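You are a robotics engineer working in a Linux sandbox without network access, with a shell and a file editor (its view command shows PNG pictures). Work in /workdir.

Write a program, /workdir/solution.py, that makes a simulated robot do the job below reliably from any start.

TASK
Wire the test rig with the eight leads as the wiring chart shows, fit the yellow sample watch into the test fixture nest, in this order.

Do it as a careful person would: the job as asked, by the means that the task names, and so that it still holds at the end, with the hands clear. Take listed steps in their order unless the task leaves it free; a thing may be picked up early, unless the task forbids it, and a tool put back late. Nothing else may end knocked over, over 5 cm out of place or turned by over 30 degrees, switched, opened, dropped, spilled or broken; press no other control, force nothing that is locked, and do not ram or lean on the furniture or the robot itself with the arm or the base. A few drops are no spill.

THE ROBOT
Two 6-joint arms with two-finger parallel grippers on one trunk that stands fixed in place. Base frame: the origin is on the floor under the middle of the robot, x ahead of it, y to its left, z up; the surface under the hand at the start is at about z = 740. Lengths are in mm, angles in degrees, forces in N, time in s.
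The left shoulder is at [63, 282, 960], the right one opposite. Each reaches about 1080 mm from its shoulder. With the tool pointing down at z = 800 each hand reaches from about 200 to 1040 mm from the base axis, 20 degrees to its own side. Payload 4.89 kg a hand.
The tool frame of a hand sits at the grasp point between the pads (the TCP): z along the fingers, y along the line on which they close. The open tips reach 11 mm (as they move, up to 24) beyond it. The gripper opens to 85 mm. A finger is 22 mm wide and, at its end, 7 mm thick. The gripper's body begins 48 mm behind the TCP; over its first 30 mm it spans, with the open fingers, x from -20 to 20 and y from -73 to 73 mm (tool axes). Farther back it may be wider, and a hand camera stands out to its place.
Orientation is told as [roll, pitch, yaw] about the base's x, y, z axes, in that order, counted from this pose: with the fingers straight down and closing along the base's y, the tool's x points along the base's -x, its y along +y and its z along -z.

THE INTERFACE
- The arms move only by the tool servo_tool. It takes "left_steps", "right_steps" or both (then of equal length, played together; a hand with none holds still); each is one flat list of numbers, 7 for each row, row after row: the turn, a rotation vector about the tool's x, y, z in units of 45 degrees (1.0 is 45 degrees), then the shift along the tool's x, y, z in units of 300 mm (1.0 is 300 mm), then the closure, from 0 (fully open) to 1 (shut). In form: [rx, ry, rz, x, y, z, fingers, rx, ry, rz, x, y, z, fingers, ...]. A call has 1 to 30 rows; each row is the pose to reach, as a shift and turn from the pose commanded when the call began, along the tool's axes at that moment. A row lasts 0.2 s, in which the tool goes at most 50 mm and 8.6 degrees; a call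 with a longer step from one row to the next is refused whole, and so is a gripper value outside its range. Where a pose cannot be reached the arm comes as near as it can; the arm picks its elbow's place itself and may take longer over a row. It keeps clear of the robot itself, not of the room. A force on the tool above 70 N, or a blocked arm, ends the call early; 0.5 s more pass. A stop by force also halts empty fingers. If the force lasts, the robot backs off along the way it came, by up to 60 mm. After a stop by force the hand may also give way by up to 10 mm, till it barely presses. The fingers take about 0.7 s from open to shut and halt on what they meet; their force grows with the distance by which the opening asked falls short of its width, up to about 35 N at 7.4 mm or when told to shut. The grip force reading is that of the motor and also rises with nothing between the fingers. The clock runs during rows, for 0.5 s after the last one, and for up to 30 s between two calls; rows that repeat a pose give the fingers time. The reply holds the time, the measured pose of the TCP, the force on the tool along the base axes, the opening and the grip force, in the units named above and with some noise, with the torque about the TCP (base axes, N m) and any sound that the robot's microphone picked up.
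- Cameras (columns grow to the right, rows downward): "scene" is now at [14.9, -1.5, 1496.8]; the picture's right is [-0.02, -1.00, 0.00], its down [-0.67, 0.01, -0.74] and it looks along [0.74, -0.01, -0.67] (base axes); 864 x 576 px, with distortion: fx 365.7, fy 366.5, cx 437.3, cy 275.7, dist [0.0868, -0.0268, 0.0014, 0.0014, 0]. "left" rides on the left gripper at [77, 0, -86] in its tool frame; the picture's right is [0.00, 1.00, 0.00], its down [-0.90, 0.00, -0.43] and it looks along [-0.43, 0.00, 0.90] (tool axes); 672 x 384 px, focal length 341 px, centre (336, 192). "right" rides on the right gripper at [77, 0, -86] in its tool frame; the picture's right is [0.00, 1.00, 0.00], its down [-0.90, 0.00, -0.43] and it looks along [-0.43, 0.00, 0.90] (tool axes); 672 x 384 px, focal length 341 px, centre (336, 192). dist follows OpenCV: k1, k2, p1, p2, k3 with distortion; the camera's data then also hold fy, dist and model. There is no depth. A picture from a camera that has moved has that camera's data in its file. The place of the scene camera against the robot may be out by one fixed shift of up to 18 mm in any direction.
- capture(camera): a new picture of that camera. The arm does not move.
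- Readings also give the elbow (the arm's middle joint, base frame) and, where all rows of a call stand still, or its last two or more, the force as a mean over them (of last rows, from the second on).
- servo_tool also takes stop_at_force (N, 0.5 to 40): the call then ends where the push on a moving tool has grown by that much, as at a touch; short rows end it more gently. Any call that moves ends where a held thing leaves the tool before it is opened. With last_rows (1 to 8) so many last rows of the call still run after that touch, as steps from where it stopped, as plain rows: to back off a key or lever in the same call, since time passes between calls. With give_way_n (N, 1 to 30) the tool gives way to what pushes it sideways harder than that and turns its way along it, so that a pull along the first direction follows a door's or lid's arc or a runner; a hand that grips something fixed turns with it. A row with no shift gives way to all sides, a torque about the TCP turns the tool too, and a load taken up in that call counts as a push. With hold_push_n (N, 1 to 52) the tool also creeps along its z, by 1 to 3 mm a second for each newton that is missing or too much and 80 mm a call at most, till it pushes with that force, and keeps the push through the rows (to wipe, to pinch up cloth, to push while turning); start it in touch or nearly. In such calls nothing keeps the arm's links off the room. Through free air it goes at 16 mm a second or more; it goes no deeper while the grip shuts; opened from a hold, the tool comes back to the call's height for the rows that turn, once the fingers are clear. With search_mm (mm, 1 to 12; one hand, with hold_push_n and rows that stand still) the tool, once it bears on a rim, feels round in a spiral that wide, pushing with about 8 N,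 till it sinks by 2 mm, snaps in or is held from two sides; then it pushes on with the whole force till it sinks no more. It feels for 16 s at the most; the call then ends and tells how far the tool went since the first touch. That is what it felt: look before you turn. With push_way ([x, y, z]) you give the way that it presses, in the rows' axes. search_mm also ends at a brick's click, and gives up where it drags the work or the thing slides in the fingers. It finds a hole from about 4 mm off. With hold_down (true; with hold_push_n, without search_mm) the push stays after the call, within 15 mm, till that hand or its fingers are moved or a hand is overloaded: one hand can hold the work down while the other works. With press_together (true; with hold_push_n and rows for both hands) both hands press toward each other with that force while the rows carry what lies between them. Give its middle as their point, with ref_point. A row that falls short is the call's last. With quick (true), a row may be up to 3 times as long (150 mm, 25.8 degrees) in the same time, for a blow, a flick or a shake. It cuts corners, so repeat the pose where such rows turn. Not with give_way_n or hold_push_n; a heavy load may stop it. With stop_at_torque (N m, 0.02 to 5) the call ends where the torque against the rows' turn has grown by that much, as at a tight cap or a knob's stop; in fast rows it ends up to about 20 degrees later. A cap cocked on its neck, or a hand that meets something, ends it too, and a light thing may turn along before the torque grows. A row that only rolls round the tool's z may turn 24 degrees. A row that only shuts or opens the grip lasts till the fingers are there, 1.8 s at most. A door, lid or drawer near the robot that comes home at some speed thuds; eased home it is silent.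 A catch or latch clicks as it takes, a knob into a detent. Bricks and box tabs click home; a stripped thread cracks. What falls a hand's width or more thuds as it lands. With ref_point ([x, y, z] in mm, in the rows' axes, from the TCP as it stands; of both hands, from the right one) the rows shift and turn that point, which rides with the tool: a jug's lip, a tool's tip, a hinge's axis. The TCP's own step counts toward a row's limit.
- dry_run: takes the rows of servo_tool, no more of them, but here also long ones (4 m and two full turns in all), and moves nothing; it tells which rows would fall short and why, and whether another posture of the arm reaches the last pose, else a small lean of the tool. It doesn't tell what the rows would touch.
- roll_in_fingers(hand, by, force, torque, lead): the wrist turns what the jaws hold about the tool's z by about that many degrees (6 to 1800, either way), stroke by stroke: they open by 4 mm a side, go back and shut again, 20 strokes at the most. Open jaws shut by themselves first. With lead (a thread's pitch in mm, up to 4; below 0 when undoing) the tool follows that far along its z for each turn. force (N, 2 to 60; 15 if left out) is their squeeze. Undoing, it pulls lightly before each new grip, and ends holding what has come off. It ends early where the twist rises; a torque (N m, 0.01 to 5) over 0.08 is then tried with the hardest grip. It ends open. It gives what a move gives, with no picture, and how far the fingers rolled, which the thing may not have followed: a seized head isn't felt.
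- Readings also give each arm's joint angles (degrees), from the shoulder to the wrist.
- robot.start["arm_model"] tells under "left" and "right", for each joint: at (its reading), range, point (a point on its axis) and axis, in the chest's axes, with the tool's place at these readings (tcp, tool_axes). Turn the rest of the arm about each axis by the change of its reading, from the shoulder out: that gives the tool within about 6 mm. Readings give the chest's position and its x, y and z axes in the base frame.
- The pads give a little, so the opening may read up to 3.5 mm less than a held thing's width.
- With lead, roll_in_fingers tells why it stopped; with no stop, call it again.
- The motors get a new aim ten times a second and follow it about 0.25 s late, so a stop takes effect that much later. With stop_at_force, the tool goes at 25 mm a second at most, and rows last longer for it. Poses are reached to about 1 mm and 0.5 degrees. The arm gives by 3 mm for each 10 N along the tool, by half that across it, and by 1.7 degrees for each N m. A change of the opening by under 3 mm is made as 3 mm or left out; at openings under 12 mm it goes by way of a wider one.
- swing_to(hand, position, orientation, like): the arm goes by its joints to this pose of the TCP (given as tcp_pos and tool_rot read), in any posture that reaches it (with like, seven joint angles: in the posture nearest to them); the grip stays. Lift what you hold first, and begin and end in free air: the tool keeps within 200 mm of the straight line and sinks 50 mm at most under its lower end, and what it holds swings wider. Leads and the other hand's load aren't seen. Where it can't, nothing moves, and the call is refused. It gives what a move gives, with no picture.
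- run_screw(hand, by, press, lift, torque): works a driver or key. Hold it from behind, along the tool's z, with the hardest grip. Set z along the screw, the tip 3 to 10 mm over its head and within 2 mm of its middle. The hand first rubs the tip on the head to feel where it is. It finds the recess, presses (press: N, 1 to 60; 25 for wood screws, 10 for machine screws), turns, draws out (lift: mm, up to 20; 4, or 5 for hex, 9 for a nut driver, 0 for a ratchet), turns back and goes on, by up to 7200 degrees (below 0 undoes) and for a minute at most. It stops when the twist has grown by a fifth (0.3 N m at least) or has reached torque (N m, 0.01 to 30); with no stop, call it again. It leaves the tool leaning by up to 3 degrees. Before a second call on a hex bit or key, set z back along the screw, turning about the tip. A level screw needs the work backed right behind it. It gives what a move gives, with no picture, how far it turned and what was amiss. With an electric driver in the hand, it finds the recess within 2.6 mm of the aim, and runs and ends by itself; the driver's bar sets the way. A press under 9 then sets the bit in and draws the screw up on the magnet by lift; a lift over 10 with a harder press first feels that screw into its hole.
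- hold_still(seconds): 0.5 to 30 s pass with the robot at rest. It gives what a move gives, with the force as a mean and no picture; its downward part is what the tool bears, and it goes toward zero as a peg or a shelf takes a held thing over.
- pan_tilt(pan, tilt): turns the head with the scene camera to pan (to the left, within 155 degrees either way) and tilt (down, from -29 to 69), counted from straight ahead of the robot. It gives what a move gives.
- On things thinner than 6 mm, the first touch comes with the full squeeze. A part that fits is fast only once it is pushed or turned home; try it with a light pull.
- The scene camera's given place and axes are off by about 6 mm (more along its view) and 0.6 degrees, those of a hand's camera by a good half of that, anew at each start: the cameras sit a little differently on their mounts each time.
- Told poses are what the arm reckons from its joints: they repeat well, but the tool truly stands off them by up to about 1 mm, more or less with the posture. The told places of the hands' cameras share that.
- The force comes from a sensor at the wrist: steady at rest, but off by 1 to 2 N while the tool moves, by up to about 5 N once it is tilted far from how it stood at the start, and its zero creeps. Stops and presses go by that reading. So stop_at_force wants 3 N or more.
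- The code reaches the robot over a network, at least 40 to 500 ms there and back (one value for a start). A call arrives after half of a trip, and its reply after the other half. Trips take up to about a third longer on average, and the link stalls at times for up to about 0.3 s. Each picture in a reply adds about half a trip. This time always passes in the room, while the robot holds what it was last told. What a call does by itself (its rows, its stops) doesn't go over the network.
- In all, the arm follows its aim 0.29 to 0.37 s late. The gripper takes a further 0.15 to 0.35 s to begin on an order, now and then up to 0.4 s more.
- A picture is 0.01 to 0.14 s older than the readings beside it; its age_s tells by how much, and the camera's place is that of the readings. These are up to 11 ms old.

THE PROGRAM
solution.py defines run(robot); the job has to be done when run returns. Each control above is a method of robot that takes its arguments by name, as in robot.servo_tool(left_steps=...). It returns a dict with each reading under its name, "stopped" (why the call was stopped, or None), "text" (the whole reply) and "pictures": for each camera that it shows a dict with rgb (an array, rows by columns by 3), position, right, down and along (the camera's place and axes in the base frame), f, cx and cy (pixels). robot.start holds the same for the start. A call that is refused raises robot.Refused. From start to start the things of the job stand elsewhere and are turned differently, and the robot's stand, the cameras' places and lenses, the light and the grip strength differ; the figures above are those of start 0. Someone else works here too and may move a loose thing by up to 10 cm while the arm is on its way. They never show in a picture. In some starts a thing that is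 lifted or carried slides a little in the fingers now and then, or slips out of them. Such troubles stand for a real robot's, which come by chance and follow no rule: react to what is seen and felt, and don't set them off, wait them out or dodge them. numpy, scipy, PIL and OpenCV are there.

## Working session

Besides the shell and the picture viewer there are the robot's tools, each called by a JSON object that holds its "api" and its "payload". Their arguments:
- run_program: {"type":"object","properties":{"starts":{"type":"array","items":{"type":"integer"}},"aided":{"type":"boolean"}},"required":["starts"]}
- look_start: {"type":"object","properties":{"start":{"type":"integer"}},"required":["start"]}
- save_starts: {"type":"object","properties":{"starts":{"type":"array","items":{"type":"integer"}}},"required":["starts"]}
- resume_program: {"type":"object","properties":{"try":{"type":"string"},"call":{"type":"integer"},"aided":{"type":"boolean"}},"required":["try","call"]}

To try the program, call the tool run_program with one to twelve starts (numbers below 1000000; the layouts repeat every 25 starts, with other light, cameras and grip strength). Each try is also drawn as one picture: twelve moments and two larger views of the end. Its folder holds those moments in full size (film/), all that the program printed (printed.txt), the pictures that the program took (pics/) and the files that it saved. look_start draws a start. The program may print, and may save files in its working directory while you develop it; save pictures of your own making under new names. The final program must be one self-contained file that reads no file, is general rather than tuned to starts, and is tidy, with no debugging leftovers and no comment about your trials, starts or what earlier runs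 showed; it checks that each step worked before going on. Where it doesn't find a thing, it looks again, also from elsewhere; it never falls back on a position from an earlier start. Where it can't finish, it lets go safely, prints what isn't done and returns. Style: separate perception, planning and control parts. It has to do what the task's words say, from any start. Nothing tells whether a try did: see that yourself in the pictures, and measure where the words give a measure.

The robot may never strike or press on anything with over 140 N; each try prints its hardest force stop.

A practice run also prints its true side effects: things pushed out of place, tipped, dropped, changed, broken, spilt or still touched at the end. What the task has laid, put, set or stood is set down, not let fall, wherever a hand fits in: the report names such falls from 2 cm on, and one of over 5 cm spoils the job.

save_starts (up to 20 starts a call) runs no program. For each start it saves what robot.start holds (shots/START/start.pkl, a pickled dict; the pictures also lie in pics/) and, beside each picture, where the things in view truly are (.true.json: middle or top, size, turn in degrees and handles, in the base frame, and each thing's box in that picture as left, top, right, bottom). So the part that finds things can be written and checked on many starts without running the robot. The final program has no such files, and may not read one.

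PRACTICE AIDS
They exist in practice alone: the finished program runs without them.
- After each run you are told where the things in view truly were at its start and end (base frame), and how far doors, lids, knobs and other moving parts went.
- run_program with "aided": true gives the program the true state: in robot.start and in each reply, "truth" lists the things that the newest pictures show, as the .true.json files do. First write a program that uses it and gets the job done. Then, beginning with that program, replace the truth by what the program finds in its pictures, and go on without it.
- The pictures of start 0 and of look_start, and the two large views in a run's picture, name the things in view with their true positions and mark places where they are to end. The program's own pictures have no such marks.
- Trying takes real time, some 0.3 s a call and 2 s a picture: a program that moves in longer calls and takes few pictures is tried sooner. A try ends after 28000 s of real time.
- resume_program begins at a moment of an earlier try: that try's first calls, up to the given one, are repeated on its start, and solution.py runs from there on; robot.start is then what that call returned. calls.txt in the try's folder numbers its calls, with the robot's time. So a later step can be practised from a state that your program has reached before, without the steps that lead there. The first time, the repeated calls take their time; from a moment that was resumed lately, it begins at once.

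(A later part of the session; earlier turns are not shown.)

```bash
cd /workdir && cat src/00_head.py src/05_debug.py src/10_geometry.py src/20_view.py src/21_colour.py
```

```text
"""Wire the test rig as its chart shows, then fit the sample watch into the nest.

The parts are: what is known of the things, geometry, perception, planning,
control and the job itself. Lengths are in mm, angles in degrees, forces in N.
"""
import itertools
from collections import Counter
from dataclasses import dataclass, replace
from functools import lru_cache

import cv2
import numpy as np
from scipy import ndimage
from scipy.optimize import least_squares
from scipy.spatial.transform import Rotation

# ---------------------------------------------------------------------------
# What is known of the things
# ---------------------------------------------------------------------------

CHART = {
    "red": ("supply +", "meter in"),
    "black": ("supply -", "fixture bat-"),
    "yellow": ("supply 5 V", "fixture chg"),
    "orange": ("meter out", "fixture bat+"),
    "blue": ("logger data", "fixture data"),
    "white": ("logger clk", "fixture clk"),
    "green": ("tester out", "fixture mic"),
    "purple": ("tester in", "fixture spk"),
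}
LEAD_OF = {socket: colour for colour, sockets in CHART.items() for socket in sockets}

# The rig's frame sits in its middle socket: x into the boxes, y to the left, z up.
SOCKETS = {
    "supply +": 387.0, "supply -": 345.0, "supply 5 V": 303.0,
    "meter in": 236.0, "meter out": 194.0,
    "fixture bat+": 126.0, "fixture bat-": 84.0, "fixture chg": 42.0, "fixture data": 0.0,
    "fixture clk": -42.0, "fixture mic": -84.0, "fixture spk": -126.0,
    "logger data": -194.0, "logger clk": -236.0,
    "tester out": -303.0, "tester in": -345.0,
}
SOCKET_HEIGHT = 30.0
SOCKET_RADIUS = 8.0
BOXES = (  # right side, left side and top
    (275.0, 415.0, 71.0), (168.0, 262.0, 56.0), (-151.0, 151.0, 46.0),
    (-262.0, -168.0, 56.0), (-371.0, -277.0, 56.0),
)
BOX_DEPTH = 110.0
CHART_STAND = 125.0
NEST = np.array([33.0, 0.0, 40.0])
NEST_SIZE = np.array([59.0, 48.0, 5.0])
WATCH_SIZE = np.array([39.0, 32.5, 10.5])
WATCH_RIM = 2.7
WATCH_CORNER = 7.0
WATCH_STAND = 18.0
BENCH_HEIGHT = 740.0
BENCH_FRONT = -284.0
BENCH_HALF = 700.0

# A plug's frame sits in the middle of its body, with x toward the pin.
PLUG_RADIUS = 7.0
PLUG_HALF = 14.0
SLEEVE = 10.0
PIN = {colour: 10.0 if colour in ("red", "black", "yellow", "orange") else 14.0 for colour in CHART}
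HOME_GAP = 1.8
CORD_RADIUS = 2.0
CORD_LENGTH = 330.0

FULL_OPENING = 85.0
LOOK_OPENING = 45.0
WATCH_OPENING = 46.0
FINGER_HALF = 11.0
LIFT = 55.0
CAMERA_PLACE = np.array([77.0, 0.0, -86.0])

import time as _time
_T0 = _time.time()
np.set_printoptions(suppress=True, precision=1, linewidth=200)
_LOG = []
def log(*words):
    _LOG.append(f"{_time.time() - _T0:4.0f} " + " ".join(str(w) for w in words))
    if "STARTS" not in globals():
        open("log.txt", "a").write(_LOG[-1] + "\n")

# ---------------------------------------------------------------------------
# Geometry
# ---------------------------------------------------------------------------

X, Y, Z = np.eye(3)
FINGERS_DOWN = np.diag([-1.0, 1.0, -1.0])


def unit(vector):
    return np.asarray(vector, float) / np.linalg.norm(vector)


def wrap(angle):
    return (angle + 180.0) % 360.0 - 180.0


def turn(axis, angle):
    return Rotation.from_rotvec(np.asarray(axis, float) * angle, degrees=True).as_matrix()


def frame(position=(0.0, 0.0, 0.0), axes=np.eye(3)):
    pose = np.eye(4)
    pose[:3, :3], pose[:3, 3] = axes, position
    return pose


def small_frame(six):
    """A frame from a shift and a rotation vector."""
    return frame(six[:3], Rotation.from_rotvec(six[3:6], degrees=True).as_matrix())


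def shifted(pose, by):
    return frame(pose[:3, 3] + by, pose[:3, :3])


def inverse(pose):
    return frame(-pose[:3, :3].T @ pose[:3, 3], pose[:3, :3].T)


def apply(pose, points):
    return np.asarray(points, float) @ pose[:3, :3].T + pose[:3, 3]


def turn_between(start, end):
    return Rotation.from_matrix(start[:3, :3].T @ end[:3, :3]).as_rotvec(degrees=True)


def between(start, end, share):
    position = start[:3, 3] + share * (end[:3, 3] - start[:3, 3])
    return frame(position, start[:3, :3] @ turn(turn_between(start, end), share))


def heading_of(vector):
    return float(np.degrees(np.arctan2(vector[1], vector[0])))


def tool_axes(heading, lean=0.0, bank=0.0):
    """Axes of a hand whose camera looks along a heading, the fingers leaning that way."""
    return turn(Z, heading) @ turn(X, bank) @ turn(Y, -lean) @ FINGERS_DOWN


def grid(*ranges):
    return np.stack(np.meshgrid(*ranges, indexing="ij"), -1)


def tip_reach(opening):
    """How far the fingertips reach beyond the TCP."""
    return float(np.interp(opening, [0, 22, 30, 50, 70, 85], [24.2, 24.2, 23.6, 21.0, 16.5, 11.0]))


def hand_pieces(opening):
    """The hand as convex pieces, each given by its corners in the tool frame."""
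    half, tip = opening / 2, tip_reach(opening)
    pieces = []
    for side in (-1, 1):
        pad = [(11, half, tip), (11, half + 8, tip), (11, half, tip - 37), (11, half + 12, tip - 37)]
        links = [(14, half, tip - 37), (14, half + 26, tip - 44), (20, 8, -60), (20, 62 + opening / 7, -68)]
        for outline in (pad, links):
            pieces.append(np.array([(x * s, y * side, z) for x, y, z in outline for s in (-1, 1)], float))
    pieces.append(grid([-57.0, 100.0], [-16.0, 16.0], [-130.0, -84.0]).reshape(-1, 3))
    pieces.append(grid([-42.0, 42.0], [-42.0, 42.0], [-200.0, -92.0]).reshape(-1, 3))
    return pieces


# ---------------------------------------------------------------------------
# Perception: pictures
# ---------------------------------------------------------------------------

class View:
    """A picture of a hand camera with the camera's corrected place."""

    def __init__(self, picture, mount, tool, opening):
        self.rgb = np.ascontiguousarray(picture["rgb"]).astype(np.float32)
        self.focal = float(picture["f"])
        self.centre = np.array([picture["cx"], picture["cy"]], float)
        axes = np.column_stack([picture["right"], picture["down"], picture["along"]])
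        self.told = frame(picture["position"], Rotation.from_matrix(axes).as_matrix())
        self.tool, self.opening = tool, opening
        self.remount(mount)

    def remount(self, mount):
        self.camera = self.told @ mount
        self.eye = self.camera[:3, 3]
        hidden = np.zeros(self.rgb.shape[:2], np.uint8)
        for piece in hand_pieces(self.opening)[:4]:
            corners = np.round(self.project(apply(self.tool, piece))).astype(np.int32)
            cv2.fillConvexPoly(hidden, cv2.convexHull(corners), 1)
        self.clear = 1.0 - cv2.dilate(hidden, np.ones((9, 9), np.uint8)).astype(np.float32)

    def project(self, points, camera=None):
        local = apply(inverse(self.camera if camera is None else camera), points)
        return self.centre + self.focal * local[..., :2] / np.maximum(local[..., 2:], 1.0)

    def rays(self, pixels):
        flat = (np.asarray(pixels, float) - self.centre) / self.focal
        return np.concatenate([flat, np.ones_like(flat[..., :1])], -1) @ self.camera[:3, :3].T

    def at_height(self, pixels, height):
        rays = self.rays(pixels)
        return self.eye + rays * (height - self.eye[2]) / np.minimum(rays[..., 2:], -1e-3)

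    def sample(self, image, points):
        """The image's values where a row or a grid of points appears; zero outside the picture."""
        pixels = np.clip(self.project(points), -1e4, 1e4).astype(np.float32)
        if pixels.ndim == 2:
            return cv2.remap(image, pixels[None], None, cv2.INTER_LINEAR)[0]
        return cv2.remap(image, pixels, None, cv2.INTER_LINEAR)

    def sees(self, points):
        return self.sample(self.clear, points) > 0.5

    def grey(self):
        return self.rgb.mean(2)


def peaks(response, least, spacing):
    """Indices of the local maxima above a level, the highest first."""
    tops = np.argwhere((response == ndimage.maximum_filter(response, spacing)) & (response > least))
    return tops[np.argsort(-response[tuple(tops.T)])]


def fine_peak(response):
    """The highest point of a map to a fraction of a cell, or None where it lies on the rim."""
    row, column = np.unravel_index(np.argmax(response), response.shape)
    if not (0 < row < response.shape[0] - 1 and 0 < column < response.shape[1] - 1):
        return None
    lines = (response[row - 1:row + 2, column], response[row, column - 1:column + 2])
    return np.array([row, column]) + [(a - c) / (2 * (a - 2 * b + c) - 1e-9) for a, b, c in lines]



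# ---------------------------------------------------------------------------
# Perception: colours and outlines
# ---------------------------------------------------------------------------

HUES = {  # from, to and the usual saturation, against the bench's grey
    "red": (-25.0, 13.5, 0.75), "orange": (13.5, 39.0, 0.65), "yellow": (39.0, 85.0, 0.68),
    "green": (95.0, 175.0, 0.46), "blue": (-175.0, -116.0, 0.58), "purple": (-116.0, -45.0, 0.45),
}


def ramp(values, start, end):
    return np.clip((values - start) / (end - start), 0.0, 1.0).astype(np.float32)


class Colours:
    """How strongly each pixel of a view shows the colour of each lead."""

    def __init__(self, view, rig):
        self.view, self.scale = view, view.focal / (view.eye[2] - BENCH_HEIGHT)
        rows, columns = view.rgb.shape[:2]
        spots = view.at_height(grid(np.arange(rows), np.arange(columns))[..., ::-1], BENCH_HEIGHT)
        spots = apply(inverse(rig), spots)
        self.bench = (view.clear > 0.5) & (spots[..., 0] > BENCH_FRONT) & (spots[..., 0] < -4.0)
        self.bench &= np.abs(spots[..., 1]) < BENCH_HALF
        plain = self.bench if self.bench.mean() > 0.03 else view.clear > 0.5
        tint = np.median(view.rgb[plain], axis=0)
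        smooth = cv2.GaussianBlur(view.rgb, (0, 0), 0.7) / tint
        red, green, blue = np.moveaxis(smooth, -1, 0)
        warm, cold = red - (green + blue) / 2, (green - blue) * 0.866
        self.hue = np.degrees(np.arctan2(cold, warm))
        self.saturation = np.hypot(warm, cold) / np.maximum(smooth.max(-1), 0.45)
        light = smooth.mean(-1)
        level = self.bench_level(light, plain & (self.saturation < 0.15) & (light > 0.36))
        self.shade, self.darkness = light / level, -np.log(np.clip(smooth.max(-1) / level, 0.06, 1.1))
        self.brightest = np.clip(np.mean(250.0 / tint) / level, 1.12, 1.5)
        self.paints = {}

    def bench_level(self, light, plain):
        """The bench's brightness all over the picture, shadows included."""
        weight = plain[::4, ::4].astype(np.float32)
        small = light[::4, ::4]
        filling = (cv2.GaussianBlur(small * weight, (0, 0), 4) + 1e-4) / (cv2.GaussianBlur(weight, (0, 0), 4) + 1e-4)
        filled = np.clip(np.where(weight > 0, small, filling) * 128, 1, 255).astype(np.uint8)
        window = int(np.clip(5.5 * self.scale, 4, 20)) * 2 + 1
        level = cv2.GaussianBlur(cv2.medianBlur(filled, window).astype(np.float32), (0, 0), 1.5)
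        return cv2.resize(level, light.shape[::-1]) / 128

    def paint(self, colour):
        if colour not in self.paints:
            neutral = ramp(self.saturation, 0.32, 0.18)
            if colour == "white":
                paint = ramp((self.shade - 1) / (self.brightest - 1), 0.15, 0.8) * neutral
            elif colour == "black":
                size = int(2.5 * self.scale) * 2 + 1
                gloss = cv2.getStructuringElement(cv2.MORPH_ELLIPSE, (size, size))
                paint = cv2.morphologyEx(ramp(self.darkness, 0.25, 0.7), cv2.MORPH_CLOSE, gloss) * neutral
            else:
                start, end, usual = HUES[colour]
                paint = ramp(self.saturation, 0.2 * usual, 0.9 * usual)
                paint *= ramp(self.hue, start - 3, start + 3) * ramp(self.hue, end + 3, end - 3)
            self.paints[colour] = paint
        return self.paints[colour]

    def relief(self, colour):
        """An image that falls off at the edges of things of that colour."""
        if colour == "glass":
            return 1.0 - np.minimum(self.shade, 1.3)
        return self.darkness if colour == "black" else self.paint(colour)

    def shows(self, colour, points):
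        """The colour's strength at some points, and whether each is in view."""
        return self.view.sample(self.paint(colour), points), self.view.sees(points)


def outline(view, pose, pieces):
    """Points round a thing of convex pieces as a view shows it, with their outward directions.

    The points are in the thing's frame, the directions in the picture.
    """
    shadows = [view.project(apply(pose, piece)).astype(np.float32) for piece in pieces]
    hulls = [cv2.convexHull(shadow, returnPoints=False).ravel() for shadow in shadows]
    points, outward = [], []
    for index, (piece, shadow, hull) in enumerate(zip(pieces, shadows, hulls)):
        ring = np.append(hull, hull[0])
        sides = np.diff(shadow[ring], axis=0)
        lengths = np.append(0.0, np.cumsum(np.linalg.norm(sides, axis=1)))
        places = np.linspace(0.0, lengths[-1], int(np.clip(lengths[-1] / 2, 12, 90)), endpoint=False)
        rim = np.column_stack([np.interp(places, lengths, piece[ring, axis]) for axis in range(3)])
        along = sides[np.searchsorted(lengths, places, "right") - 1]
        normals = along[:, ::-1] * [1, -1] / np.linalg.norm(along, axis=1, keepdims=True)
        beyond = view.project(apply(pose, rim)) + 1.5 * normals
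        free = np.ones(len(rim), bool)
        for other in set(range(len(pieces))) - {index}:
            polygon = shadows[other][hulls[other]]
            free &= [cv2.pointPolygonTest(polygon, tuple(map(float, pixel)), True) < -0.5 for pixel in beyond]
        points.append(rim[free])
        outward.append(normals[free])
    return np.concatenate(points), np.concatenate(outward)


def find_edges(paint, pixels, outward, reach):
    """Where the paint ends along each outward direction, and how sharply."""
    offsets = np.arange(-reach - 1.5, reach + 1.6, 0.5)
    lines = (pixels[:, None] + offsets[:, None] * outward[:, None]).astype(np.float32)
    profile = cv2.remap(paint, lines[..., 0], lines[..., 1], cv2.INTER_LINEAR)
    drop = np.maximum(profile[:, :-6] - profile[:, 6:], 0.0)
    offsets = offsets[3:-3]
    best = offsets[np.argmax(drop * np.exp(-0.5 * (offsets / reach) ** 2), axis=1)]
    weights = drop ** 3 * (np.abs(offsets - best[:, None]) <= 1.5) + 1e-9
    found = (weights * offsets).sum(1) / weights.sum(1)
    return pixels + found[:, None] * outward, weights.max(1) ** (1 / 3)


def search_outline(picture, colour, pieces, pose, shifts, angles, masked=True):
    """The pose among some shifts and turns whose outline runs best along the colour's edges, and how well."""
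    view, relief = picture.view, cv2.GaussianBlur(picture.relief(colour), (0, 0), 0.8)
    slopes = np.dstack([cv2.Sobel(relief, cv2.CV_32F, *order, scale=-0.125) for order in ((1, 0), (0, 1))])
    slopes /= np.linalg.norm(slopes, axis=-1, keepdims=True) + 0.06
    best = (pose, 0.0)
    for angle in angles:
        turned = pose @ frame(axes=turn(Z, angle))
        points, outward = outline(view, turned, pieces)
        points = apply(turned, points) + (shifts @ pose[:3, :3].T)[:, None]
        agreement = np.maximum((view.sample(slopes, points) * outward).sum(-1), 0.0) ** 2
        seen = view.sees(points) | (not masked)
        scores = (agreement * seen).sum(1) / np.maximum(seen.sum(1), 0.7 * seen.shape[1])
        if scores.max() > best[1]:
            best = (shifted(turned, pose[:3, :3] @ shifts[scores.argmax()]), float(scores.max()))
    return best


def fit_outline(pictures, colour, pieces, pose, spread, reaches=(3.0, 2.0), masked=True):
    """Move a thing till its outline lies on the edges of its colour in some pictures.

    The spread tells how far it may shift and turn along its own axes. Returns the pose
    and the share of the outline in view that found an edge.
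    """
    values, spread = np.zeros(7), np.append(spread, 0.5)
    for reach in reaches:
        marks = []
        for picture in pictures:
            view, placed = picture.view, pose @ small_frame(values)
            points, outward = outline(view, placed, pieces)
            seen = view.sees(apply(placed, points)) | (not masked)
            if seen.sum() >= 8:
                points, outward = points[seen], outward[seen]
                edges, sharpness = find_edges(picture.relief(colour), view.project(apply(placed, points)), outward, reach)
                marks.append((view, points, outward, edges, ramp(sharpness, 0.08, 0.35)))
        if not marks:
            return pose, 0.0

        def misses(trial):
            moved = pose @ small_frame(trial)
            return np.concatenate([((view.project(apply(moved, points)) - edges) * outward).sum(1) + trial[6]
                                   for view, points, outward, edges, _ in marks])

        trust = np.concatenate([mark[4] for mark in marks])
        for _ in range(3):
            now = misses(values)
            slopes = np.column_stack([(misses(values + 0.01 * step) - now) / 0.01 for step in np.eye(7)])
            weights = trust / (1 + (now / (0.4 * reach)) ** 2) / 1.5 ** 2
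            values = values - np.linalg.solve(slopes.T @ (slopes * weights[:, None]) + np.diag(spread ** -2.0),
                                              slopes.T @ (weights * now) + values / spread ** 2)
    return pose @ small_frame(values), float(np.mean(trust * (np.abs(misses(values)) < 1.3)))
```

```bash
cd /workdir && cat src/22_rig.py src/23_plugs.py src/24_watch.py src/25_bench.py
```

```text
# ---------------------------------------------------------------------------
# Perception: the rig
# ---------------------------------------------------------------------------

def socket_place(name):
    return np.array([0.0, SOCKETS[name], 0.0])


def socket_response(grey, step):
    """Likeness to a socket's dark disc all over a front view with cells of that size."""
    reach = int(11.5 / step)
    span = np.arange(-reach, reach + 1) * step
    disc = np.clip(np.linalg.norm(grid(span, span), axis=-1) - SOCKET_RADIUS + 0.5, 0, 1)
    response = cv2.matchTemplate(grey, disc.astype(np.float32), cv2.TM_CCOEFF_NORMED)
    return np.pad(response, reach, constant_values=-1)


def find_rig(views):
    """The rig's rough frame from the pattern of its sockets, or None."""
    height = BENCH_HEIGHT + SOCKET_HEIGHT
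    spots = []
    for view in views:
        grey, found = view.grey(), []
        for distance in np.arange(760.0, 1060.0, 20.0):
            points = grid([distance], view.eye[1] + np.arange(-450.0, 450.0), height + np.arange(-26.0, 27.0))[0]
            response = socket_response(view.sample(grey, points), 1.0)
            response[ndimage.minimum_filter(view.sample(view.clear, points), 15) < 0.5] = 0
            for cell in map(tuple, peaks(response, 0.72, 15)):
                found.append((*view.at_height(view.project(points[cell]), height)[:2], response[cell]))
        spots += found
    if len(spots) < 8:
        return None
    spots = np.array(spots)
    offsets = np.array(list(SOCKETS.values()))
    best = (0.0, None)
    for angle in np.arange(-15.0, 15.1, 1.0):
        local = spots[:, :2] @ turn(Z, angle)[:2, :2]
        origins = np.unique(np.round((local[:, None] - np.outer(offsets, [0, 1])).reshape(-1, 2) / 4), axis=0) * 4
        votes = np.zeros(len(origins))
        for offset in offsets:
            misses = ((origins[:, None] + [0, offset] - local) ** 2 / [12.0 ** 2, 8.0 ** 2]).sum(-1)
            votes += (np.exp(-misses) * spots[:, 2] ** 3).max(1)
        if votes.max() > best[0]:
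            best = (votes.max(), frame(turn(Z, angle) @ [*origins[votes.argmax()], height], turn(Z, angle)))
    return best[1] if best[0] > 3.5 else None


def see_socket(view, rig, name, leeway, likeness=0.82):
    """The pixel of an empty socket's middle near its expected place, or None."""
    step = 0.4
    span = np.arange(-12.0 - leeway, 12.0 + leeway, step)
    points = apply(rig, socket_place(name) + grid([0.0], span, span)[0])
    facing = unit(apply(rig, socket_place(name)) - view.eye) @ rig[:3, 0]
    if facing < 0.3 or view.sample(view.clear, points).mean() < 0.8:
        return None
    response = socket_response(view.sample(view.grey(), points), step)
    cell = fine_peak(np.where(response > -1, response, -1)[28:-28, 28:-28])
    if cell is None or response.max() < likeness:
        return None
    return view.project(apply(rig, socket_place(name) + [0.0, *(span[28] + cell * step)]))


def calibrate(views, rig):
    """Fit the rig's frame and the camera's mount to the sockets in one hand's views.

    Returns the two frames, or None where too few sockets agree.
    """
    unknown = np.zeros(12)
    spread = np.array([6.0, 6.0, 8.0, 0.7, 0.7, 0.7, 50.0, 50.0, 50.0, 0.3, 0.001, 5.0])
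    for leeway in (12.0, 4.0):
        sightings = []
        for view in views:
            view.remount(small_frame(unknown[:6]))
            seen = {name: see_socket(view, rig @ small_frame(unknown[6:]), name, leeway) for name in SOCKETS}
            names = [name for name in seen if seen[name] is not None]
            if names:
                sightings.append((view, np.array([socket_place(n) for n in names]), np.array([seen[n] for n in names])))
        if len(sightings) < 4:
            return None

        def misses(values):
            mount, placed = small_frame(values[:6]), rig @ small_frame(values[6:])
            return np.concatenate([(view.project(apply(placed, places), view.told @ mount) - pixels).ravel()
                                   for view, places, pixels in sightings])

        unknown = least_squares(lambda values: np.concatenate([misses(values) / 0.4, values / spread]),
                                unknown, loss="soft_l1").x
    if np.sum(np.abs(misses(unknown)) < 1.0) < 36:
        return None
    return rig @ small_frame(unknown[6:]), small_frame(unknown[:6])



# ---------------------------------------------------------------------------
# Perception: plugs
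# ---------------------------------------------------------------------------

@dataclass
class Plug:
    colour: str
    pose: np.ndarray
    likeness: float

    @property
    def place(self):
        return self.pose[:3, 3]

    @property
    def heading(self):
        return heading_of(self.pose[:3, 0])


def round_piece(*rings):
    angles = np.radians(np.arange(0.0, 360.0, 10.0))
    return np.concatenate([np.column_stack([np.full(36, x), radius * np.cos(angles), radius * np.sin(angles)])
                           for x, radius in rings])


PLUG_SHAPE = (round_piece((-PLUG_HALF, PLUG_RADIUS), (PLUG_HALF, PLUG_RADIUS)),
              round_piece((-PLUG_HALF, 4.0), (-PLUG_HALF - SLEEVE, 2.6)))
ON_BENCH = np.array([6.0, 6.0, 0.2, 0.01, 0.5, 15.0])
ANYWHERE = np.array([6.0, 6.0, 3.0, 0.01, 8.0, 15.0])
IN_HAND = np.array([4.0, 1.0, 0.3, 0.01, 1.0, 1.0])
IN_SOCKET = np.array([4.0, 1.5, 0.3, 0.01, 1.0, 3.0])


def flat_points(xs, ys):
    return grid(np.array(xs, float), np.array(ys, float), [0.0]).reshape(-1, 3)


NEARBY = flat_points(np.arange(-9.0, 9.1, 1.0), np.arange(-4.0, 4.1, 1.0))


def bench_cells(rig, height):
    """A grid of 2 mm cells over the bench in front of the rig, at a height above it."""
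    cells = grid(np.arange(BENCH_FRONT, -6.0, 2.0), np.arange(-BENCH_HALF, BENCH_HALF, 2.0), [height - SOCKET_HEIGHT])
    return apply(rig, cells[:, :, 0])


def plug_likeness(picture, colour, poses):
    """How well each pose explains the colour: a filled body, free flanks and a cord at the rear only."""
    def mean(points):
        strength, seen = picture.shows(colour, points @ np.swapaxes(poses[:, :3, :3], 1, 2) + poses[:, None, :3, 3])
        return (strength * seen).sum(1) / np.maximum(seen.sum(1), 1), seen.mean(1)

    body, in_view = mean(flat_points(np.arange(-12, 13, 4), [-5, -2, 2, 5]))
    flanks = mean(flat_points(np.arange(-12, 13, 4), [-12, 12]))[0]
    ends = mean(flat_points([-23, 23], [-7, 7]))[0]
    rear, rear_in_view = mean(flat_points([-20, -23, -26, -31], [-1.2, 1.2]))
    front, front_in_view = mean(flat_points([23, 26, 31], [-2.5, 2.5]))
    likeness = 0.7 * body - 0.5 * flanks - 0.3 * ends + 0.3 * (rear - front)
    return likeness * (in_view > 0.9) * (np.minimum(rear_in_view, front_in_view) > 0.6)


def find_plugs(picture, rig, colour, around=None, radius=45.0):
    """The plugs of a colour that lie on the bench, in all the picture or round a place."""
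    cells = bench_cells(rig, PLUG_RADIUS)
    strength, seen = picture.shows(colour, cells)
    thick = cv2.blur(strength * seen, (5, 5)) > 0.62
    if around is not None:
        thick &= np.linalg.norm(cells[..., :2] - around[:2], axis=-1) < radius
    thick &= cv2.blur(strength * seen, (17, 17)) < 0.72
    seeds = cells[thick]
    seeds = seeds[::len(seeds) // 1300 + 1]
    if not len(seeds):
        return []
    poses = np.repeat([frame(axes=turn(Z, heading)) for heading in range(0, 360, 15)], len(seeds), axis=0)
    poses[:, :3, 3] = np.tile(seeds, (24, 1))
    scores = plug_likeness(picture, colour, poses)
    plugs = []
    for _ in range(6):
        best = np.argmax(scores)
        if scores[best] < 0.5:
            break
        scores[np.linalg.norm(poses[:, :3, 3] - poses[best, :3, 3], axis=1) < 11.0] = 0.0
        tries = []
        for start in (poses[best], poses[best] @ frame(axes=turn(Z, 180))):
            start = search_outline(picture, colour, PLUG_SHAPE, start, NEARBY, (-12, -6, 0, 6, 12))[0]
            pose, edged = fit_outline([picture], colour, PLUG_SHAPE, start, ON_BENCH)
            tries.append(Plug(colour, pose, (edged + plug_likeness(picture, colour, pose[None])[0]) / 2))
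        plugs.append(max(tries, key=lambda plug: plug.likeness))
        found = apply(inverse(plugs[-1].pose), poses[:, :3, 3])
        scores[(np.abs(found[:, 0]) < 22.0) & (np.abs(found[:, 1]) < 9.0)] = 0.0
    return distinct([plug for plug in plugs if plug.likeness > 0.66])


def distinct(plugs):
    """The likeliest of all sightings of each plug."""
    kept = []
    for plug in sorted(plugs, key=lambda plug: -plug.likeness):
        if all(other.colour != plug.colour or np.linalg.norm(other.place - plug.place) > 12.5 for other in kept):
            kept.append(plug)
    return kept


def refit_plug(pictures, plug):
    """The plug's pose, height and pitch included, from pictures out of two directions; None if it has gone."""
    pose, edged = fit_outline(pictures, plug.colour, PLUG_SHAPE, plug.pose, ANYWHERE, (4.0, 3.0, 2.0))
    last = search_outline(pictures[-1], plug.colour, PLUG_SHAPE, pose, NEARBY, (0,))[0]
    if edged < 0.6 or np.linalg.norm((last - pose)[:3, 3]) > 2.5:
        return None
    pitch = np.degrees(np.arcsin(pose[2, 0]))
    return Plug(plug.colour, frame(pose[:3, 3], turn(Z, heading_of(pose[:3, 0])) @ turn(Y, -pitch)), edged)


def held_plug(picture, colour, grip):
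    """The pose of a held plug in the tool frame as a picture shows it, and how well it shows."""
    tool = picture.view.tool
    shifts = flat_points(np.arange(-12.0, 12.1, 0.5), [-1.0, -0.5, 0.0, 0.5, 1.0])
    pose = search_outline(picture, colour, PLUG_SHAPE, tool @ grip, shifts, (0,), masked=False)[0]
    pose, edged = fit_outline([picture], colour, PLUG_SHAPE, pose, IN_HAND, masked=False)
    return inverse(tool) @ pose, edged


def seating(pictures, rig, colour, socket):
    """How far a plug of that colour stands out from its place in a socket; None where there is none."""
    home = rig @ frame(socket_place(socket) - PLUG_HALF * X)
    shifts = flat_points(np.arange(-PIN[colour], 2.1, 1.0), np.arange(-2.0, 2.1, 1.0))
    sightings = []
    for picture in pictures:
        if abs((inverse(rig) @ picture.view.camera)[1, 3] - SOCKETS[socket]) < 140.0:
            pose = search_outline(picture, colour, PLUG_SHAPE, home, shifts, (0,))[0]
            pose, edged = fit_outline([picture], colour, PLUG_SHAPE, pose, IN_SOCKET)
            strength, seen = picture.shows(colour, apply(pose, flat_points(np.arange(-12, 9, 4), [-3, 0, 3])))
            if seen.all():
                sightings.append((edged * strength.mean(), -(inverse(home) @ pose)[0, 3]))
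    likeness, gap = max(sightings, default=(0.0, 0.0))
    log("seating", socket, round(likeness, 2), round(gap, 1))
    return gap if likeness > 0.35 else None


class Clutter:
    """What lies round a plug, in maps of 1 mm cells in its frame."""

    SPAN = np.arange(-45.0, 46.0)

    def __init__(self, picture, plug):
        view, flat = picture.view, frame(plug.place, turn(Z, plug.heading))
        pin = round_piece((PLUG_HALF, 3.0), (PLUG_HALF + PIN[plug.colour], 3.0))
        own = np.zeros(view.rgb.shape[:2], np.uint8)
        for piece in (*PLUG_SHAPE, pin):
            cv2.fillConvexPoly(own, cv2.convexHull(np.round(view.project(apply(plug.pose, piece))).astype(np.int32)), 1)
        away = cv2.distanceTransform(1 - own, cv2.DIST_L2, 3) / picture.scale
        paints = {colour: picture.paint(colour) for colour in CHART}
        paints["black"] = paints["black"] * ramp(picture.darkness, 0.6, 0.9)
        beside = np.max([paint * (away > (4.5 if colour == "black" else 1.5)) for colour, paint in paints.items()], 0)
        foreign = np.max([paint for colour, paint in paints.items() if colour != plug.colour], 0)
        cells = grid(self.SPAN, self.SPAN, [0.0])[:, :, 0]
        self.cords = view.sample((beside * view.clear).astype(np.float32), apply(flat, cells - 3.0 * Z)) > 0.5
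        disc = cv2.getStructuringElement(cv2.MORPH_ELLIPSE, (9, 9))
        self.bodies = cv2.morphologyEx(self.cords.astype(np.uint8), cv2.MORPH_OPEN, disc) > 0
        self.above = view.sample(foreign, apply(flat, cells + PLUG_RADIUS * Z)) > 0.5

    def area(self, layer, along, inner, outer):
        """The covered area in the two strips that the fingers take up beside the plug's axis."""
        across = (np.abs(self.SPAN) >= inner) & (np.abs(self.SPAN) <= outer)
        return int(layer[np.abs(self.SPAN - along) <= FINGER_HALF + 1.0][:, across].sum())


# ---------------------------------------------------------------------------
# Perception: the watch
# ---------------------------------------------------------------------------

def watch_rim(inset):
    """Points round the watch's top, set in from its edge; its frame sits in the middle of the glass."""
    angles = np.radians(np.arange(5.0, 360.0, 10.0))
    ways = np.column_stack([np.cos(angles), np.sin(angles), np.zeros(len(angles))])
    return np.sign(ways) * (WATCH_SIZE / 2 - WATCH_CORNER) + ways * (WATCH_CORNER - inset)


GLASS_SHAPE = (watch_rim(WATCH_RIM),)
WATCH_TOPS = WATCH_SIZE[2] + np.array([WATCH_STAND - SOCKET_HEIGHT, NEST[2], -SOCKET_HEIGHT])


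def watch_likeness(picture, poses):
    """How well each pose explains a yellow rim round a dark glass."""
    def mean(image, points):
        placed = points @ np.swapaxes(poses[:, :3, :3], 1, 2) + poses[:, None, :3, 3]
        return (picture.view.sample(image, placed) * picture.view.sample(picture.view.clear, placed)).mean(1)

    length, width = (WATCH_SIZE[:2] - WATCH_RIM) / 2
    rim = np.concatenate([flat_points([-length, length], np.arange(-9, 10, 3)),
                          flat_points(np.arange(-12, 13, 3), [-width, width])])
    glass = flat_points(np.arange(-14, 15, 7), [-11, 0, 11])
    yellow = ramp(picture.paint("yellow"), 0.1, 0.6) * ramp(picture.darkness, 0.5, 0.1)
    return mean(yellow, rim) * mean(ramp(picture.darkness, 0.2, 0.6), glass)


def find_watch(picture, rig, tops):
    """The pose of the watch, which may have its top at one of some heights in the rig's frame, or None."""
    best = (0.5, None)
    for top in tops:
        cells = grid(np.arange(BENCH_FRONT, 150.0, 2.0), np.arange(-BENCH_HALF, BENCH_HALF, 2.0), [top])[:, :, 0]
        cells = apply(rig, cells)
        yellow, seen = picture.shows("yellow", cells)
        ring = cv2.blur(yellow * seen, (23, 23)) - 3.0 * cv2.blur(yellow, (9, 9))
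        ring *= cv2.blur(picture.view.sample(picture.darkness, cells), (9, 9)) > 0.4
        for cell in peaks(ring, 0.08, 15)[:3]:
            seeds = cells[tuple(cell)] + flat_points(np.arange(-9.0, 9.1, 1.5), np.arange(-9.0, 9.1, 1.5))
            poses = np.array([frame(seed, turn(Z, heading)) for heading in range(0, 180, 10) for seed in seeds])
            pose = poses[np.argmax(watch_likeness(picture, poses))]
            pose, edged = fit_outline([picture], "glass", GLASS_SHAPE, pose, [4.0, 4.0, 0.2, 0.1, 0.1, 10.0])
            likeness = watch_likeness(picture, pose[None])[0] * edged
            if likeness > best[0] + (0.0 if best[1] is None else 0.2):
                best = (likeness, pose)
    log("watch", round(best[0], 2))
    return best[1]


def place_watch(pictures, poses):
    """The watch's pose, height included, from its sightings out of two directions; None if they disagree."""
    crossings = [np.eye(3) - np.outer(ray, ray)
                 for ray in (unit(pose[:3, 3] - picture.view.eye) for picture, pose in zip(pictures, poses))]
    middle = np.linalg.solve(sum(crossings), sum(crossing @ pose[:3, 3] for crossing, pose in zip(crossings, poses)))
    pose, edged = fit_outline(pictures, "glass", GLASS_SHAPE, frame(middle, poses[-1][:3, :3]),
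                              [3.0, 3.0, 3.0, 0.1, 0.1, 10.0])
    return pose if edged > 0.7 else None


# ---------------------------------------------------------------------------
# Perception: the state of the bench
# ---------------------------------------------------------------------------

class Bench:
    """What is known so far of the leads, the sockets and the watch."""

    def __init__(self):
        self.loose = []
        self.gaps = {}
        self.tried_home = set()
        self.hidden = set()
        self.watch = None
        self.cover = {colour: np.zeros(bench_cells(np.eye(4), 0.0).shape[:2], bool) for colour in CHART}

    def open_sockets(self, colour):
        return [socket for socket in CHART[colour] if socket not in self.gaps]

    def short_sockets(self):
        return [socket for socket, gap in self.gaps.items() if gap > HOME_GAP]

    def wired(self):
        return len(self.gaps) == len(SOCKETS) and not self.short_sockets()

    def forget(self, plug):
        self.loose = [other for other in self.loose
                      if other.colour != plug.colour or np.linalg.norm(other.place - plug.place) > 12.0]

    def update(self, pictures, rig):
        self.update_sockets(pictures, rig)
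        self.update_plugs(pictures, rig)
        cells = bench_cells(rig, CORD_RADIUS)
        nearness = [np.where(picture.view.sees(cells), np.linalg.norm(cells - picture.view.eye, axis=-1), np.inf)
                    for picture in pictures]
        for index, picture in enumerate(pictures):
            best = (np.argmin(nearness, 0) == index) & np.isfinite(nearness[index])
            for colour, cover in self.cover.items():
                cover[best] = picture.shows(colour, cells)[0][best] > 0.5

    def update_sockets(self, pictures, rig):
        for socket, colour in LEAD_OF.items():
            near = [picture for picture in pictures
                    if abs((inverse(rig) @ picture.view.camera)[1, 3] - SOCKETS[socket]) < 75.0]
            if not near:
                continue
            if any(see_socket(picture.view, rig, socket, 3.0) is not None for picture in near):
                self.gaps.pop(socket, None)
                self.tried_home.discard(socket)
                self.hidden.discard(socket)
                continue
            gap = seating(near, rig, colour, socket)
            if gap is not None and (socket not in self.tried_home or gap > 2 * HOME_GAP):
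                self.gaps[socket] = gap
            if socket not in self.gaps:
                self.hidden.add(socket)

    def update_plugs(self, pictures, rig):
        unseen = [plug for plug in self.loose
                  if not any(picture.view.sees(apply(plug.pose, flat_points([-45, 45], [-20, 20]))).all()
                             for picture in pictures)]
        self.loose = []
        for colour in CHART:
            missing = len(self.open_sockets(colour))
            found = [plug for picture in pictures if missing for plug in find_plugs(picture, rig, colour)]
            found += [replace(plug, likeness=min(plug.likeness, 0.85)) for plug in unseen if plug.colour == colour]
            if self.watch is not None:
                found = [plug for plug in found
                         if plug.likeness > 0.9 or np.linalg.norm((plug.place - self.watch[:3, 3])[:2]) > 45.0]
            self.loose += distinct(found)[:missing]
```

```bash
cd /workdir && cat src/30_reach.py src/31_plan.py src/40_arm.py
```

```text
# ---------------------------------------------------------------------------
# Planning: what an arm can reach
# ---------------------------------------------------------------------------

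class Reach:
    """The closed-form part of an arm's kinematics: spare length and wrist roll."""

    def __init__(self, model, chest):
        points, axes = np.array(model["point"]), np.array(model["axis"])
        tcp, along = np.array(model["tcp"]), np.array(model["tool_axes"])[2]
        across = axes[1]

        def in_plane(vector):
            return np.linalg.norm(vector - across * (vector @ across))

        self.shoulder = np.array([*points[0][:2], points[1][2]]) + chest
        self.length = in_plane(points[3] - points[1]) + in_plane(points[4] - points[3])
        self.hand = (tcp - points[5]) @ along
        wrist = tcp - self.hand * along
        self.wrist = in_plane(wrist - points[4])
        self.offset = (wrist - points[0]) @ across
        self.roll_limit = model["range"][6][1] - 1.5

    def solve(self, pose):
        """The length that the arm has to spare at a pose, and its last joint's angle."""
        along = pose[:3, 2]
        wrist = pose[:3, 3] - self.hand * along - self.shoulder
        bearing = np.arctan2(wrist[1], wrist[0]) - np.arcsin(self.offset / np.hypot(*wrist[:2]))
        across = np.array([-np.sin(bearing), np.cos(bearing), 0.0])
        ahead = unit(np.cross(along, across))
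        spare = self.length - np.linalg.norm(wrist - self.offset * across - self.wrist * ahead)
        roll = np.degrees(np.arctan2(-pose[:3, 1] @ ahead, pose[:3, 1] @ np.cross(ahead, along)))
        return float(spare), float(roll)

    def allows(self, pose, spare=8.0):
        length, roll = self.solve(pose)
        return length >= spare and abs(roll) <= self.roll_limit

    def swing(self, start, end):
        """Poses from one to the other that roll the wrist the way its joint allows."""
        first, last = self.solve(start)[1], self.solve(end)[1]
        count = int(max(np.ceil(abs(last - first) / 15), np.ceil(np.linalg.norm((end - start)[:3, 3]) / 80), 1))
        poses = []
        for share in np.linspace(0, 1, count + 1)[1:-1]:
            blend = start + share * (end - start)
            along = unit(blend[:3, 2])
            across = unit(np.cross(X, along))
            pose = frame(blend[:3, 3], np.column_stack([np.cross(across, along), across, along]))
            poses.append(pose @ frame(axes=turn(-Z, first + share * (last - first) - self.solve(pose)[1])))
        return poses + [end]



# ---------------------------------------------------------------------------
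# Planning: room for the hand
# ---------------------------------------------------------------------------

@lru_cache(maxsize=None)
def hand_points(opening):
    shares = np.linspace(0.0, 1.0, 6)[:, None]
    return np.concatenate([start + shares * (end - start)
                           for piece in hand_pieces(opening) for start, end in itertools.combinations(piece, 2)])


class Room:
    """Tells where one arm's hand may be: within reach and clear of the solid things."""

    def __init__(self, reach, rig, bench):
        self.reach, self.rig = reach, rig
        self.floor = -SOCKET_HEIGHT
        blocks = [((0.0, right, self.floor), (BOX_DEPTH, left, top)) for right, left, top in BOXES]
        blocks.append(((CHART_STAND, -BENCH_HALF, self.floor), (400.0, BENCH_HALF, 400.0)))
        self.fixed = np.array(blocks)
        self.bench = bench

    def blocks(self, ignore):
        blocks = [socket_place(socket) + [(-38.0 - gap, -7.0, -7.0), (0.0, 7.0, 7.0)]
                  for socket, gap in self.bench.gaps.items() if socket != ignore]
        if self.bench.watch is not None and ignore != "watch":
            blocks.append(apply(inverse(self.rig), self.bench.watch[:3, 3]) + [(-27.0, -27.0, -30.0), (27.0, 27.0, 0.0)])
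        return np.array([*self.fixed, *blocks])

    def fits(self, pose, opening, margin=3.0, ignore=None):
        points = apply(inverse(self.rig) @ pose, hand_points(round(opening)))[:, None]
        blocks = self.blocks(ignore)
        return not np.any(np.all((points > blocks[:, 0] - margin) & (points < blocks[:, 1] + margin), -1))

    def allows(self, pose, opening, margin=3.0, ignore=None):
        return self.reach.allows(pose) and self.fits(pose, opening, margin, ignore)

    def bench_height(self, place):
        return apply(self.rig, [*apply(inverse(self.rig), place)[:2], self.floor])[2]

    def viewpoints(self, target, headings, leans, distance, off_axis):
        """Poses from which the camera sees a target at that distance and angle from the fingers' direction."""
        spot = CAMERA_PLACE + distance * (turn(Y, -off_axis) @ Z)
        for lean, heading in itertools.product(leans, headings):
            axes = tool_axes(heading, lean)
            pose = frame(target - axes @ spot, axes)
            if self.allows(pose, LOOK_OPENING, 10.0) and self.reach.allows(shifted(pose, 60.0 * Z)):
                yield pose


def lowest_tip(tool, opening):
    corners = grid([-FINGER_HALF, FINGER_HALF], [-opening / 2, opening / 2], [tip_reach(opening)]).reshape(-1, 3)
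    return apply(tool, corners)[:, 2].min()


# ---------------------------------------------------------------------------
# Planning: grasps of a plug
# ---------------------------------------------------------------------------

@dataclass
class Grasp:
    """How the fingers stand to a plug; with a twist near zero the camera is on the cord's side."""
    twist: float
    lean: float
    along: float
    opening: float = 24.0
    shallow: bool = False
    direct: bool = True
    cost: float = 0.0

    def tool(self, plug_pose):
        axes = plug_pose[:3, :3] @ tool_axes(self.twist, self.lean)
        tool = frame(apply(plug_pose, self.along * X), axes)
        tips = plug_pose[2, 3] - PLUG_RADIUS + (4.6 if self.shallow else 0.8)
        return shifted(tool, axes[:, 2] * (tips - lowest_tip(tool, 2 * PLUG_RADIUS)) / axes[2, 2])


def grip_of(tool, plug_pose):
    """A plug's pose in the tool frame once the pads have centred it."""
    local = inverse(tool) @ plug_pose
    along, across = unit(local[:3, 0] * [1, 0, 1]), Y * np.sign(local[1, 1])
    return frame(local[:3, 3] * [1, 0, 1], np.column_stack([along, across, np.cross(along, across)]))


def at_socket(rig, socket, grip, gap, aside=0.0, up=0.0):
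    """The tool's pose that holds a plug before a socket, a gap short of home."""
    return rig @ frame(socket_place(socket) + [-PLUG_HALF - gap, aside, up]) @ inverse(grip)


def clutter_costs(clutter, along):
    """The ways to stand the fingers beside a plug, as opening, shallowness and cost."""
    if clutter is None:
        return [(24.0, False, 0.0)]
    crossed = clutter.area(clutter.above, along, 0.0, 5.0) > 10
    ways = []
    for opening in (24.0, 21.0, 30.0):
        half = opening / 2
        blocked = clutter.area(clutter.bodies, along, PLUG_RADIUS, half + 10.0) > 3
        underfoot = clutter.area(clutter.cords, along, half - 0.5, half + 8.5) > 5
        between_pads = clutter.area(clutter.cords, along, PLUG_RADIUS, half) > 5
        cost = 30.0 * blocked + 12.0 * crossed + 1.0 * underfoot + 1.0 * between_pads + 0.1 * (opening != 24.0)
        ways.append((opening, between_pads, cost))
    return ways


def plan_grasp(room, plug, socket, clutter=None, direct=True):
    """The best grasp of a plug: one that can take it into the socket, or else one that can move it; or None."""
    grasps = []
    for along in (-3.0, -6.0, -9.0, -12.0, 0.0, 4.0, 9.0, 13.0, -17.0):
        opening, shallow, cost = min(clutter_costs(clutter, along), key=lambda way: way[2])
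        cost += 0.09 * abs(along + 3.0)
        if direct and -12.0 <= along <= 0.0:
            grasps += [Grasp(twist, lean, along, opening, shallow, True, cost + 0.05 * lean + 0.04 * abs(twist))
                       for twist in (0.0, 4.0, -4.0, 8.0, -8.0) for lean in (4.0, 8.0, 12.0, 16.0, 22.0)]
        grasps += [Grasp(side + twist, lean, along, opening, shallow, False,
                         5.0 + cost + 0.03 * abs(lean) + 0.04 * abs(twist))
                   for side in (0.0, 180.0) for twist in (0.0, 8.0, -8.0) for lean in (0.0, 12.0, -12.0, 25.0, -25.0)]
    for grasp in sorted(grasps, key=lambda grasp: grasp.cost):
        tool = grasp.tool(plug.pose)
        if not (room.reach.allows(tool) and room.reach.allows(shifted(tool, LIFT * Z))):
            continue
        if grasp.direct:
            grip = grip_of(tool, plug.pose)
            if not (room.reach.allows(at_socket(room.rig, socket, grip, -10.0))
                    and room.fits(at_socket(room.rig, socket, grip, 0.0), 2 * PLUG_RADIUS, 2.0)):
                continue
        if room.fits(tool, grasp.opening) and room.fits(shifted(tool, 25.0 * Z), grasp.opening):
            return grasp
    return None


def free_spot(room, bench, colour, grip, near, headings):
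    """The tool's pose that lays a held plug on a free part of the bench near a place."""
    cells = bench_cells(room.rig, PLUG_RADIUS)
    taken = np.any([cover for other, cover in bench.cover.items() if other != colour], 0)
    cost = 0.004 * np.linalg.norm(cells[..., :2] - near[:2], axis=-1) + 12.0 * cv2.blur(taken.astype(np.float32), (31, 27))
    depth = apply(inverse(room.rig), cells)[..., 0]
    cost[(depth < -235.0) | (depth > -110.0)] = np.inf
    for socket in set(CHART[colour]) & set(bench.gaps):
        anchor = apply(room.rig, socket_place(socket) - 38.0 * X)
        cost[np.linalg.norm(cells - anchor, axis=-1) > CORD_LENGTH - 90.0] = np.inf
    for plug in bench.loose:
        cost[np.linalg.norm(cells - plug.place, axis=-1) < 50.0] += 3.0
    cost, cells = cost[::3, ::3].ravel(), cells[::3, ::3].reshape(-1, 3)
    for heading in headings:
        for index in np.argsort(cost)[:60]:
            tool = frame(cells[index], turn(Z, heading)) @ inverse(grip)
            if room.allows(tool, 30.0, 8.0) and room.reach.allows(shifted(tool, LIFT * Z)):
                return tool
    return None


# ---------------------------------------------------------------------------
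# Planning: which plug comes next
# ---------------------------------------------------------------------------

def socket_for(bench, plug):
    """The socket that leaves the lead lying in a plain bow once both its plugs have been turned to the rig."""
    sockets = sorted(bench.open_sockets(plug.colour), key=SOCKETS.get)
    others = [other for other in bench.loose if other.colour == plug.colour and other is not plug]
    if len(sockets) == 1 or not others:
        return sockets[0]
    leftward = plug.pose[:3, 1] + others[0].pose[:3, 1]
    return sockets[int((plug.place - others[0].place) @ leftward > 0)]


def next_plug(bench, rooms, active, failures):
    """The arm, plug and socket to do next, or None.

    A lead that has been begun is finished first. Leads near the rig come before the
    far ones, since the cords of those already wired come to lie over that part.
    """
    best = (np.inf, None)
    for plug in bench.loose:
        socket = socket_for(bench, plug)
        lead = [other for other in bench.loose if other.colour == plug.colour]
        for side, room in rooms.items():
            grasp = plan_grasp(room, plug, socket)
            if grasp is None:
                continue
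            target = apply(room.rig, socket_place(socket))
            cost = -max(other.place[0] for other in lead) + 30.0 * grasp.cost + 250.0 * failures[plug.colour]
            cost += 200.0 * (side != active) + 500.0 * (not room.reach.allows(frame(target, tool_axes(0.0, 22.0))))
            cost += 150.0 * (socket in bench.hidden) - 600.0 * (len(bench.open_sockets(plug.colour)) == 1)
            roll = room.reach.solve(grasp.tool(plug.pose))[1]
            for other in lead:
                if other is not plug:
                    inward = (other.place - plug.place) @ plug.pose[:3, 1] * roll < 0
                    cost += 10.0 * inward + max(np.linalg.norm(other.place - target) - 280.0, 0.0)
            if cost < best[0]:
                best = (cost, (side, plug, socket))
    return best[1]


# ---------------------------------------------------------------------------
# Planning: the watch
# ---------------------------------------------------------------------------

def plan_watch(room, watch):
    """The tool's pose that takes the watch, the watch's pose in the tool frame and the pose that nests it; or None."""
    nested = room.rig @ frame(NEST + WATCH_SIZE[2] * Z)
    heading = wrap(2 * heading_of(watch[:3, 0])) / 2
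    for lean, side in itertools.product((12.0, 16.0, 20.0, 24.0, 28.0, 32.0, 36.0), (0.0, 180.0)):
        axes = tool_axes(0.0, lean)
        heel = axes @ [FINGER_HALF, 0.0, tip_reach(WATCH_SIZE[1])]
        hold = frame([-9.0 + lean / 6, 0.0, 1.8 - WATCH_SIZE[2]] - heel, axes)
        tool = frame(watch[:3, 3], turn(Z, heading + side)) @ hold
        if all(room.allows(shifted(pose, height * Z), WATCH_OPENING, 0.0, "watch")
               for pose in (tool, shifted(nested @ hold, 5.0 * Z)) for height in (0.0, 35.0)):
            return tool, inverse(hold), nested @ hold
    return None


def is_nested(rig, watch):
    local = inverse(rig) @ watch
    miss = np.abs(local[:3, 3] - NEST - WATCH_SIZE[2] * Z)
    return bool(np.all(miss < [5.0, 4.0, 2.5]) and abs(wrap(2 * heading_of(local[:3, 0]))) < 20.0)


# ---------------------------------------------------------------------------
# Control: one arm
# ---------------------------------------------------------------------------

class Trouble(Exception):
    """A step did not work; the job looks again and decides anew."""


class Arm:
    """One arm with its hand and camera. It keeps track of the pose last commanded."""

    ROWS = 30
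    SAFE_HEIGHT = 875.0

    def __init__(self, robot, side):
        self.robot, self.side = robot, side
        self.outward = 1.0 if side == "left" else -1.0
        self.reach = Reach(robot.start["arm_model"][side], np.array(robot.start["chest position"]))
        self.mount = np.eye(4)
        self.heard = ""
        self.read(robot.start)
        self.aim, self.idle = self.pose, self.force
        self.asked = min(self.opening, FULL_OPENING)

    def read(self, reply):
        axes = Rotation.from_euler("xyz", reply[self.side + "_tool_rot"], degrees=True).as_matrix()
        self.pose = frame(reply[self.side + "_tcp_pos"], axes @ FINGERS_DOWN)
        self.force = np.array(reply[self.side + "_wrist_force"], float)
        self.opening = float(reply[self.side + "_width"])

    @property
    def load(self):
        return self.force - self.idle

    def holds(self):
        return self.opening > self.asked + 1.5

    def look(self):
        picture = self.robot.capture(camera=self.side)["pictures"][self.side]
        log("  pic", self.side[0], self.pose[:3, 3], round(self.opening, 1))
        return View(picture, self.mount, self.pose, self.opening)

    def rows(self, poses):
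        numbers = []
        for pose in poses:
            shift = (inverse(self.aim) @ pose)[:3, 3]
            numbers += [*turn_between(self.aim, pose) / 45, *shift / 300, 1 - self.asked / FULL_OPENING]
        return [float(number) for number in numbers]

    def steps(self, way, step):
        poses, last = [], self.aim
        for pose in way:
            count = max(np.linalg.norm((pose - last)[:3, 3]) / step, np.linalg.norm(turn_between(last, pose)) / 8.3, 1)
            count = int(np.ceil(count - 1e-6))
            poses += [between(last, pose, (index + 1) / count) for index in range(count)]
            last = pose
        return poses

    def move(self, *way, opening=None, step=45.0, pause=0, guard=None, loaded=False):
        """Go through some poses; tell whether the hand was stopped on the way.

        With a guard the hand stops at that force. A loaded hand is expected to lag behind its aim.
        """
        if opening is not None:
            self.asked = float(np.clip(opening, 0.0, FULL_OPENING))
        poses = self.steps(way or [self.aim], step)
        poses += poses[-1:] * pause
        least = min(1.0, self.reach.solve(self.aim)[0])
        if any(self.reach.solve(pose)[0] < least for pose in poses):
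            raise Trouble(f"the {self.side} arm cannot reach that far")
        options = {"stop_at_force": guard} if guard else {}
        self.heard = ""
        while poses:
            count = min(len(poses), self.ROWS)
            while max(np.linalg.norm(turn_between(self.aim, pose)) for pose in poses[:count]) > 172:
                count -= 1
            part, poses = poses[:count], poses[count:]
            reply = self.robot.servo_tool(**{self.side + "_steps": self.rows(part)}, **options)
            self.read(reply)
            self.heard += "".join(line for line in reply["text"].splitlines() if line.startswith("heard"))
            if self.heard: log("  ", self.heard)
            if reply["stopped"]:
                log("  STOP", reply["stopped"][:90], self.pose[:3, 3], self.load)
                self.aim = self.pose
                return True
            self.aim = part[-1]
        if not loaded:
            if np.linalg.norm((self.pose - self.aim)[:3, 3]) > 2: log("  astray", (self.pose - self.aim)[:3, 3], self.load)
            self.aim, self.idle = self.pose, self.force
        return False

    def settle(self, goal, **options):
        """Go to a pose nearby and take out what the arm falls short of it."""
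        for _ in range(3):
            if self.move(goal, pause=1, **options):
                raise Trouble(f"the {self.side} hand met something")
            if np.linalg.norm((self.pose - goal)[:3, 3]) < 0.55:
                break

    def travel(self, *goals, **options):
        """Go through some poses in free air."""
        way = []
        for goal in goals:
            way += self.reach.swing(way[-1] if way else self.aim, goal)
        if self.move(*way, **options):
            raise Trouble(f"the {self.side} hand was stopped on its way")

    def raised(self, pose):
        """A pose above the given one that is clear of everything on the bench."""
        pose = shifted(pose, max(self.SAFE_HEIGHT - pose[2, 3], 0.0) * Z)
        while self.reach.solve(pose)[0] < 4.0:
            pose = shifted(pose, -5.0 * X)
        return pose

    def cross_to(self, goal, opening):
        """Go to a pose by a way above everything on the bench."""
        self.travel(self.raised(self.aim), self.raised(goal), goal, opening=opening, pause=1)

    def touch_down(self, goal, guard=6.0):
        """Sink slowly to a pose; tell whether something bore the hand up, and rest just above it if so."""
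        stopped = self.move(goal, step=2.0, guard=guard, loaded=True)
        touched = stopped or self.load[2] > 1.8
        contact = self.pose
        if touched:
            self.move(shifted(contact, 1.2 * Z))
        return contact, touched
```

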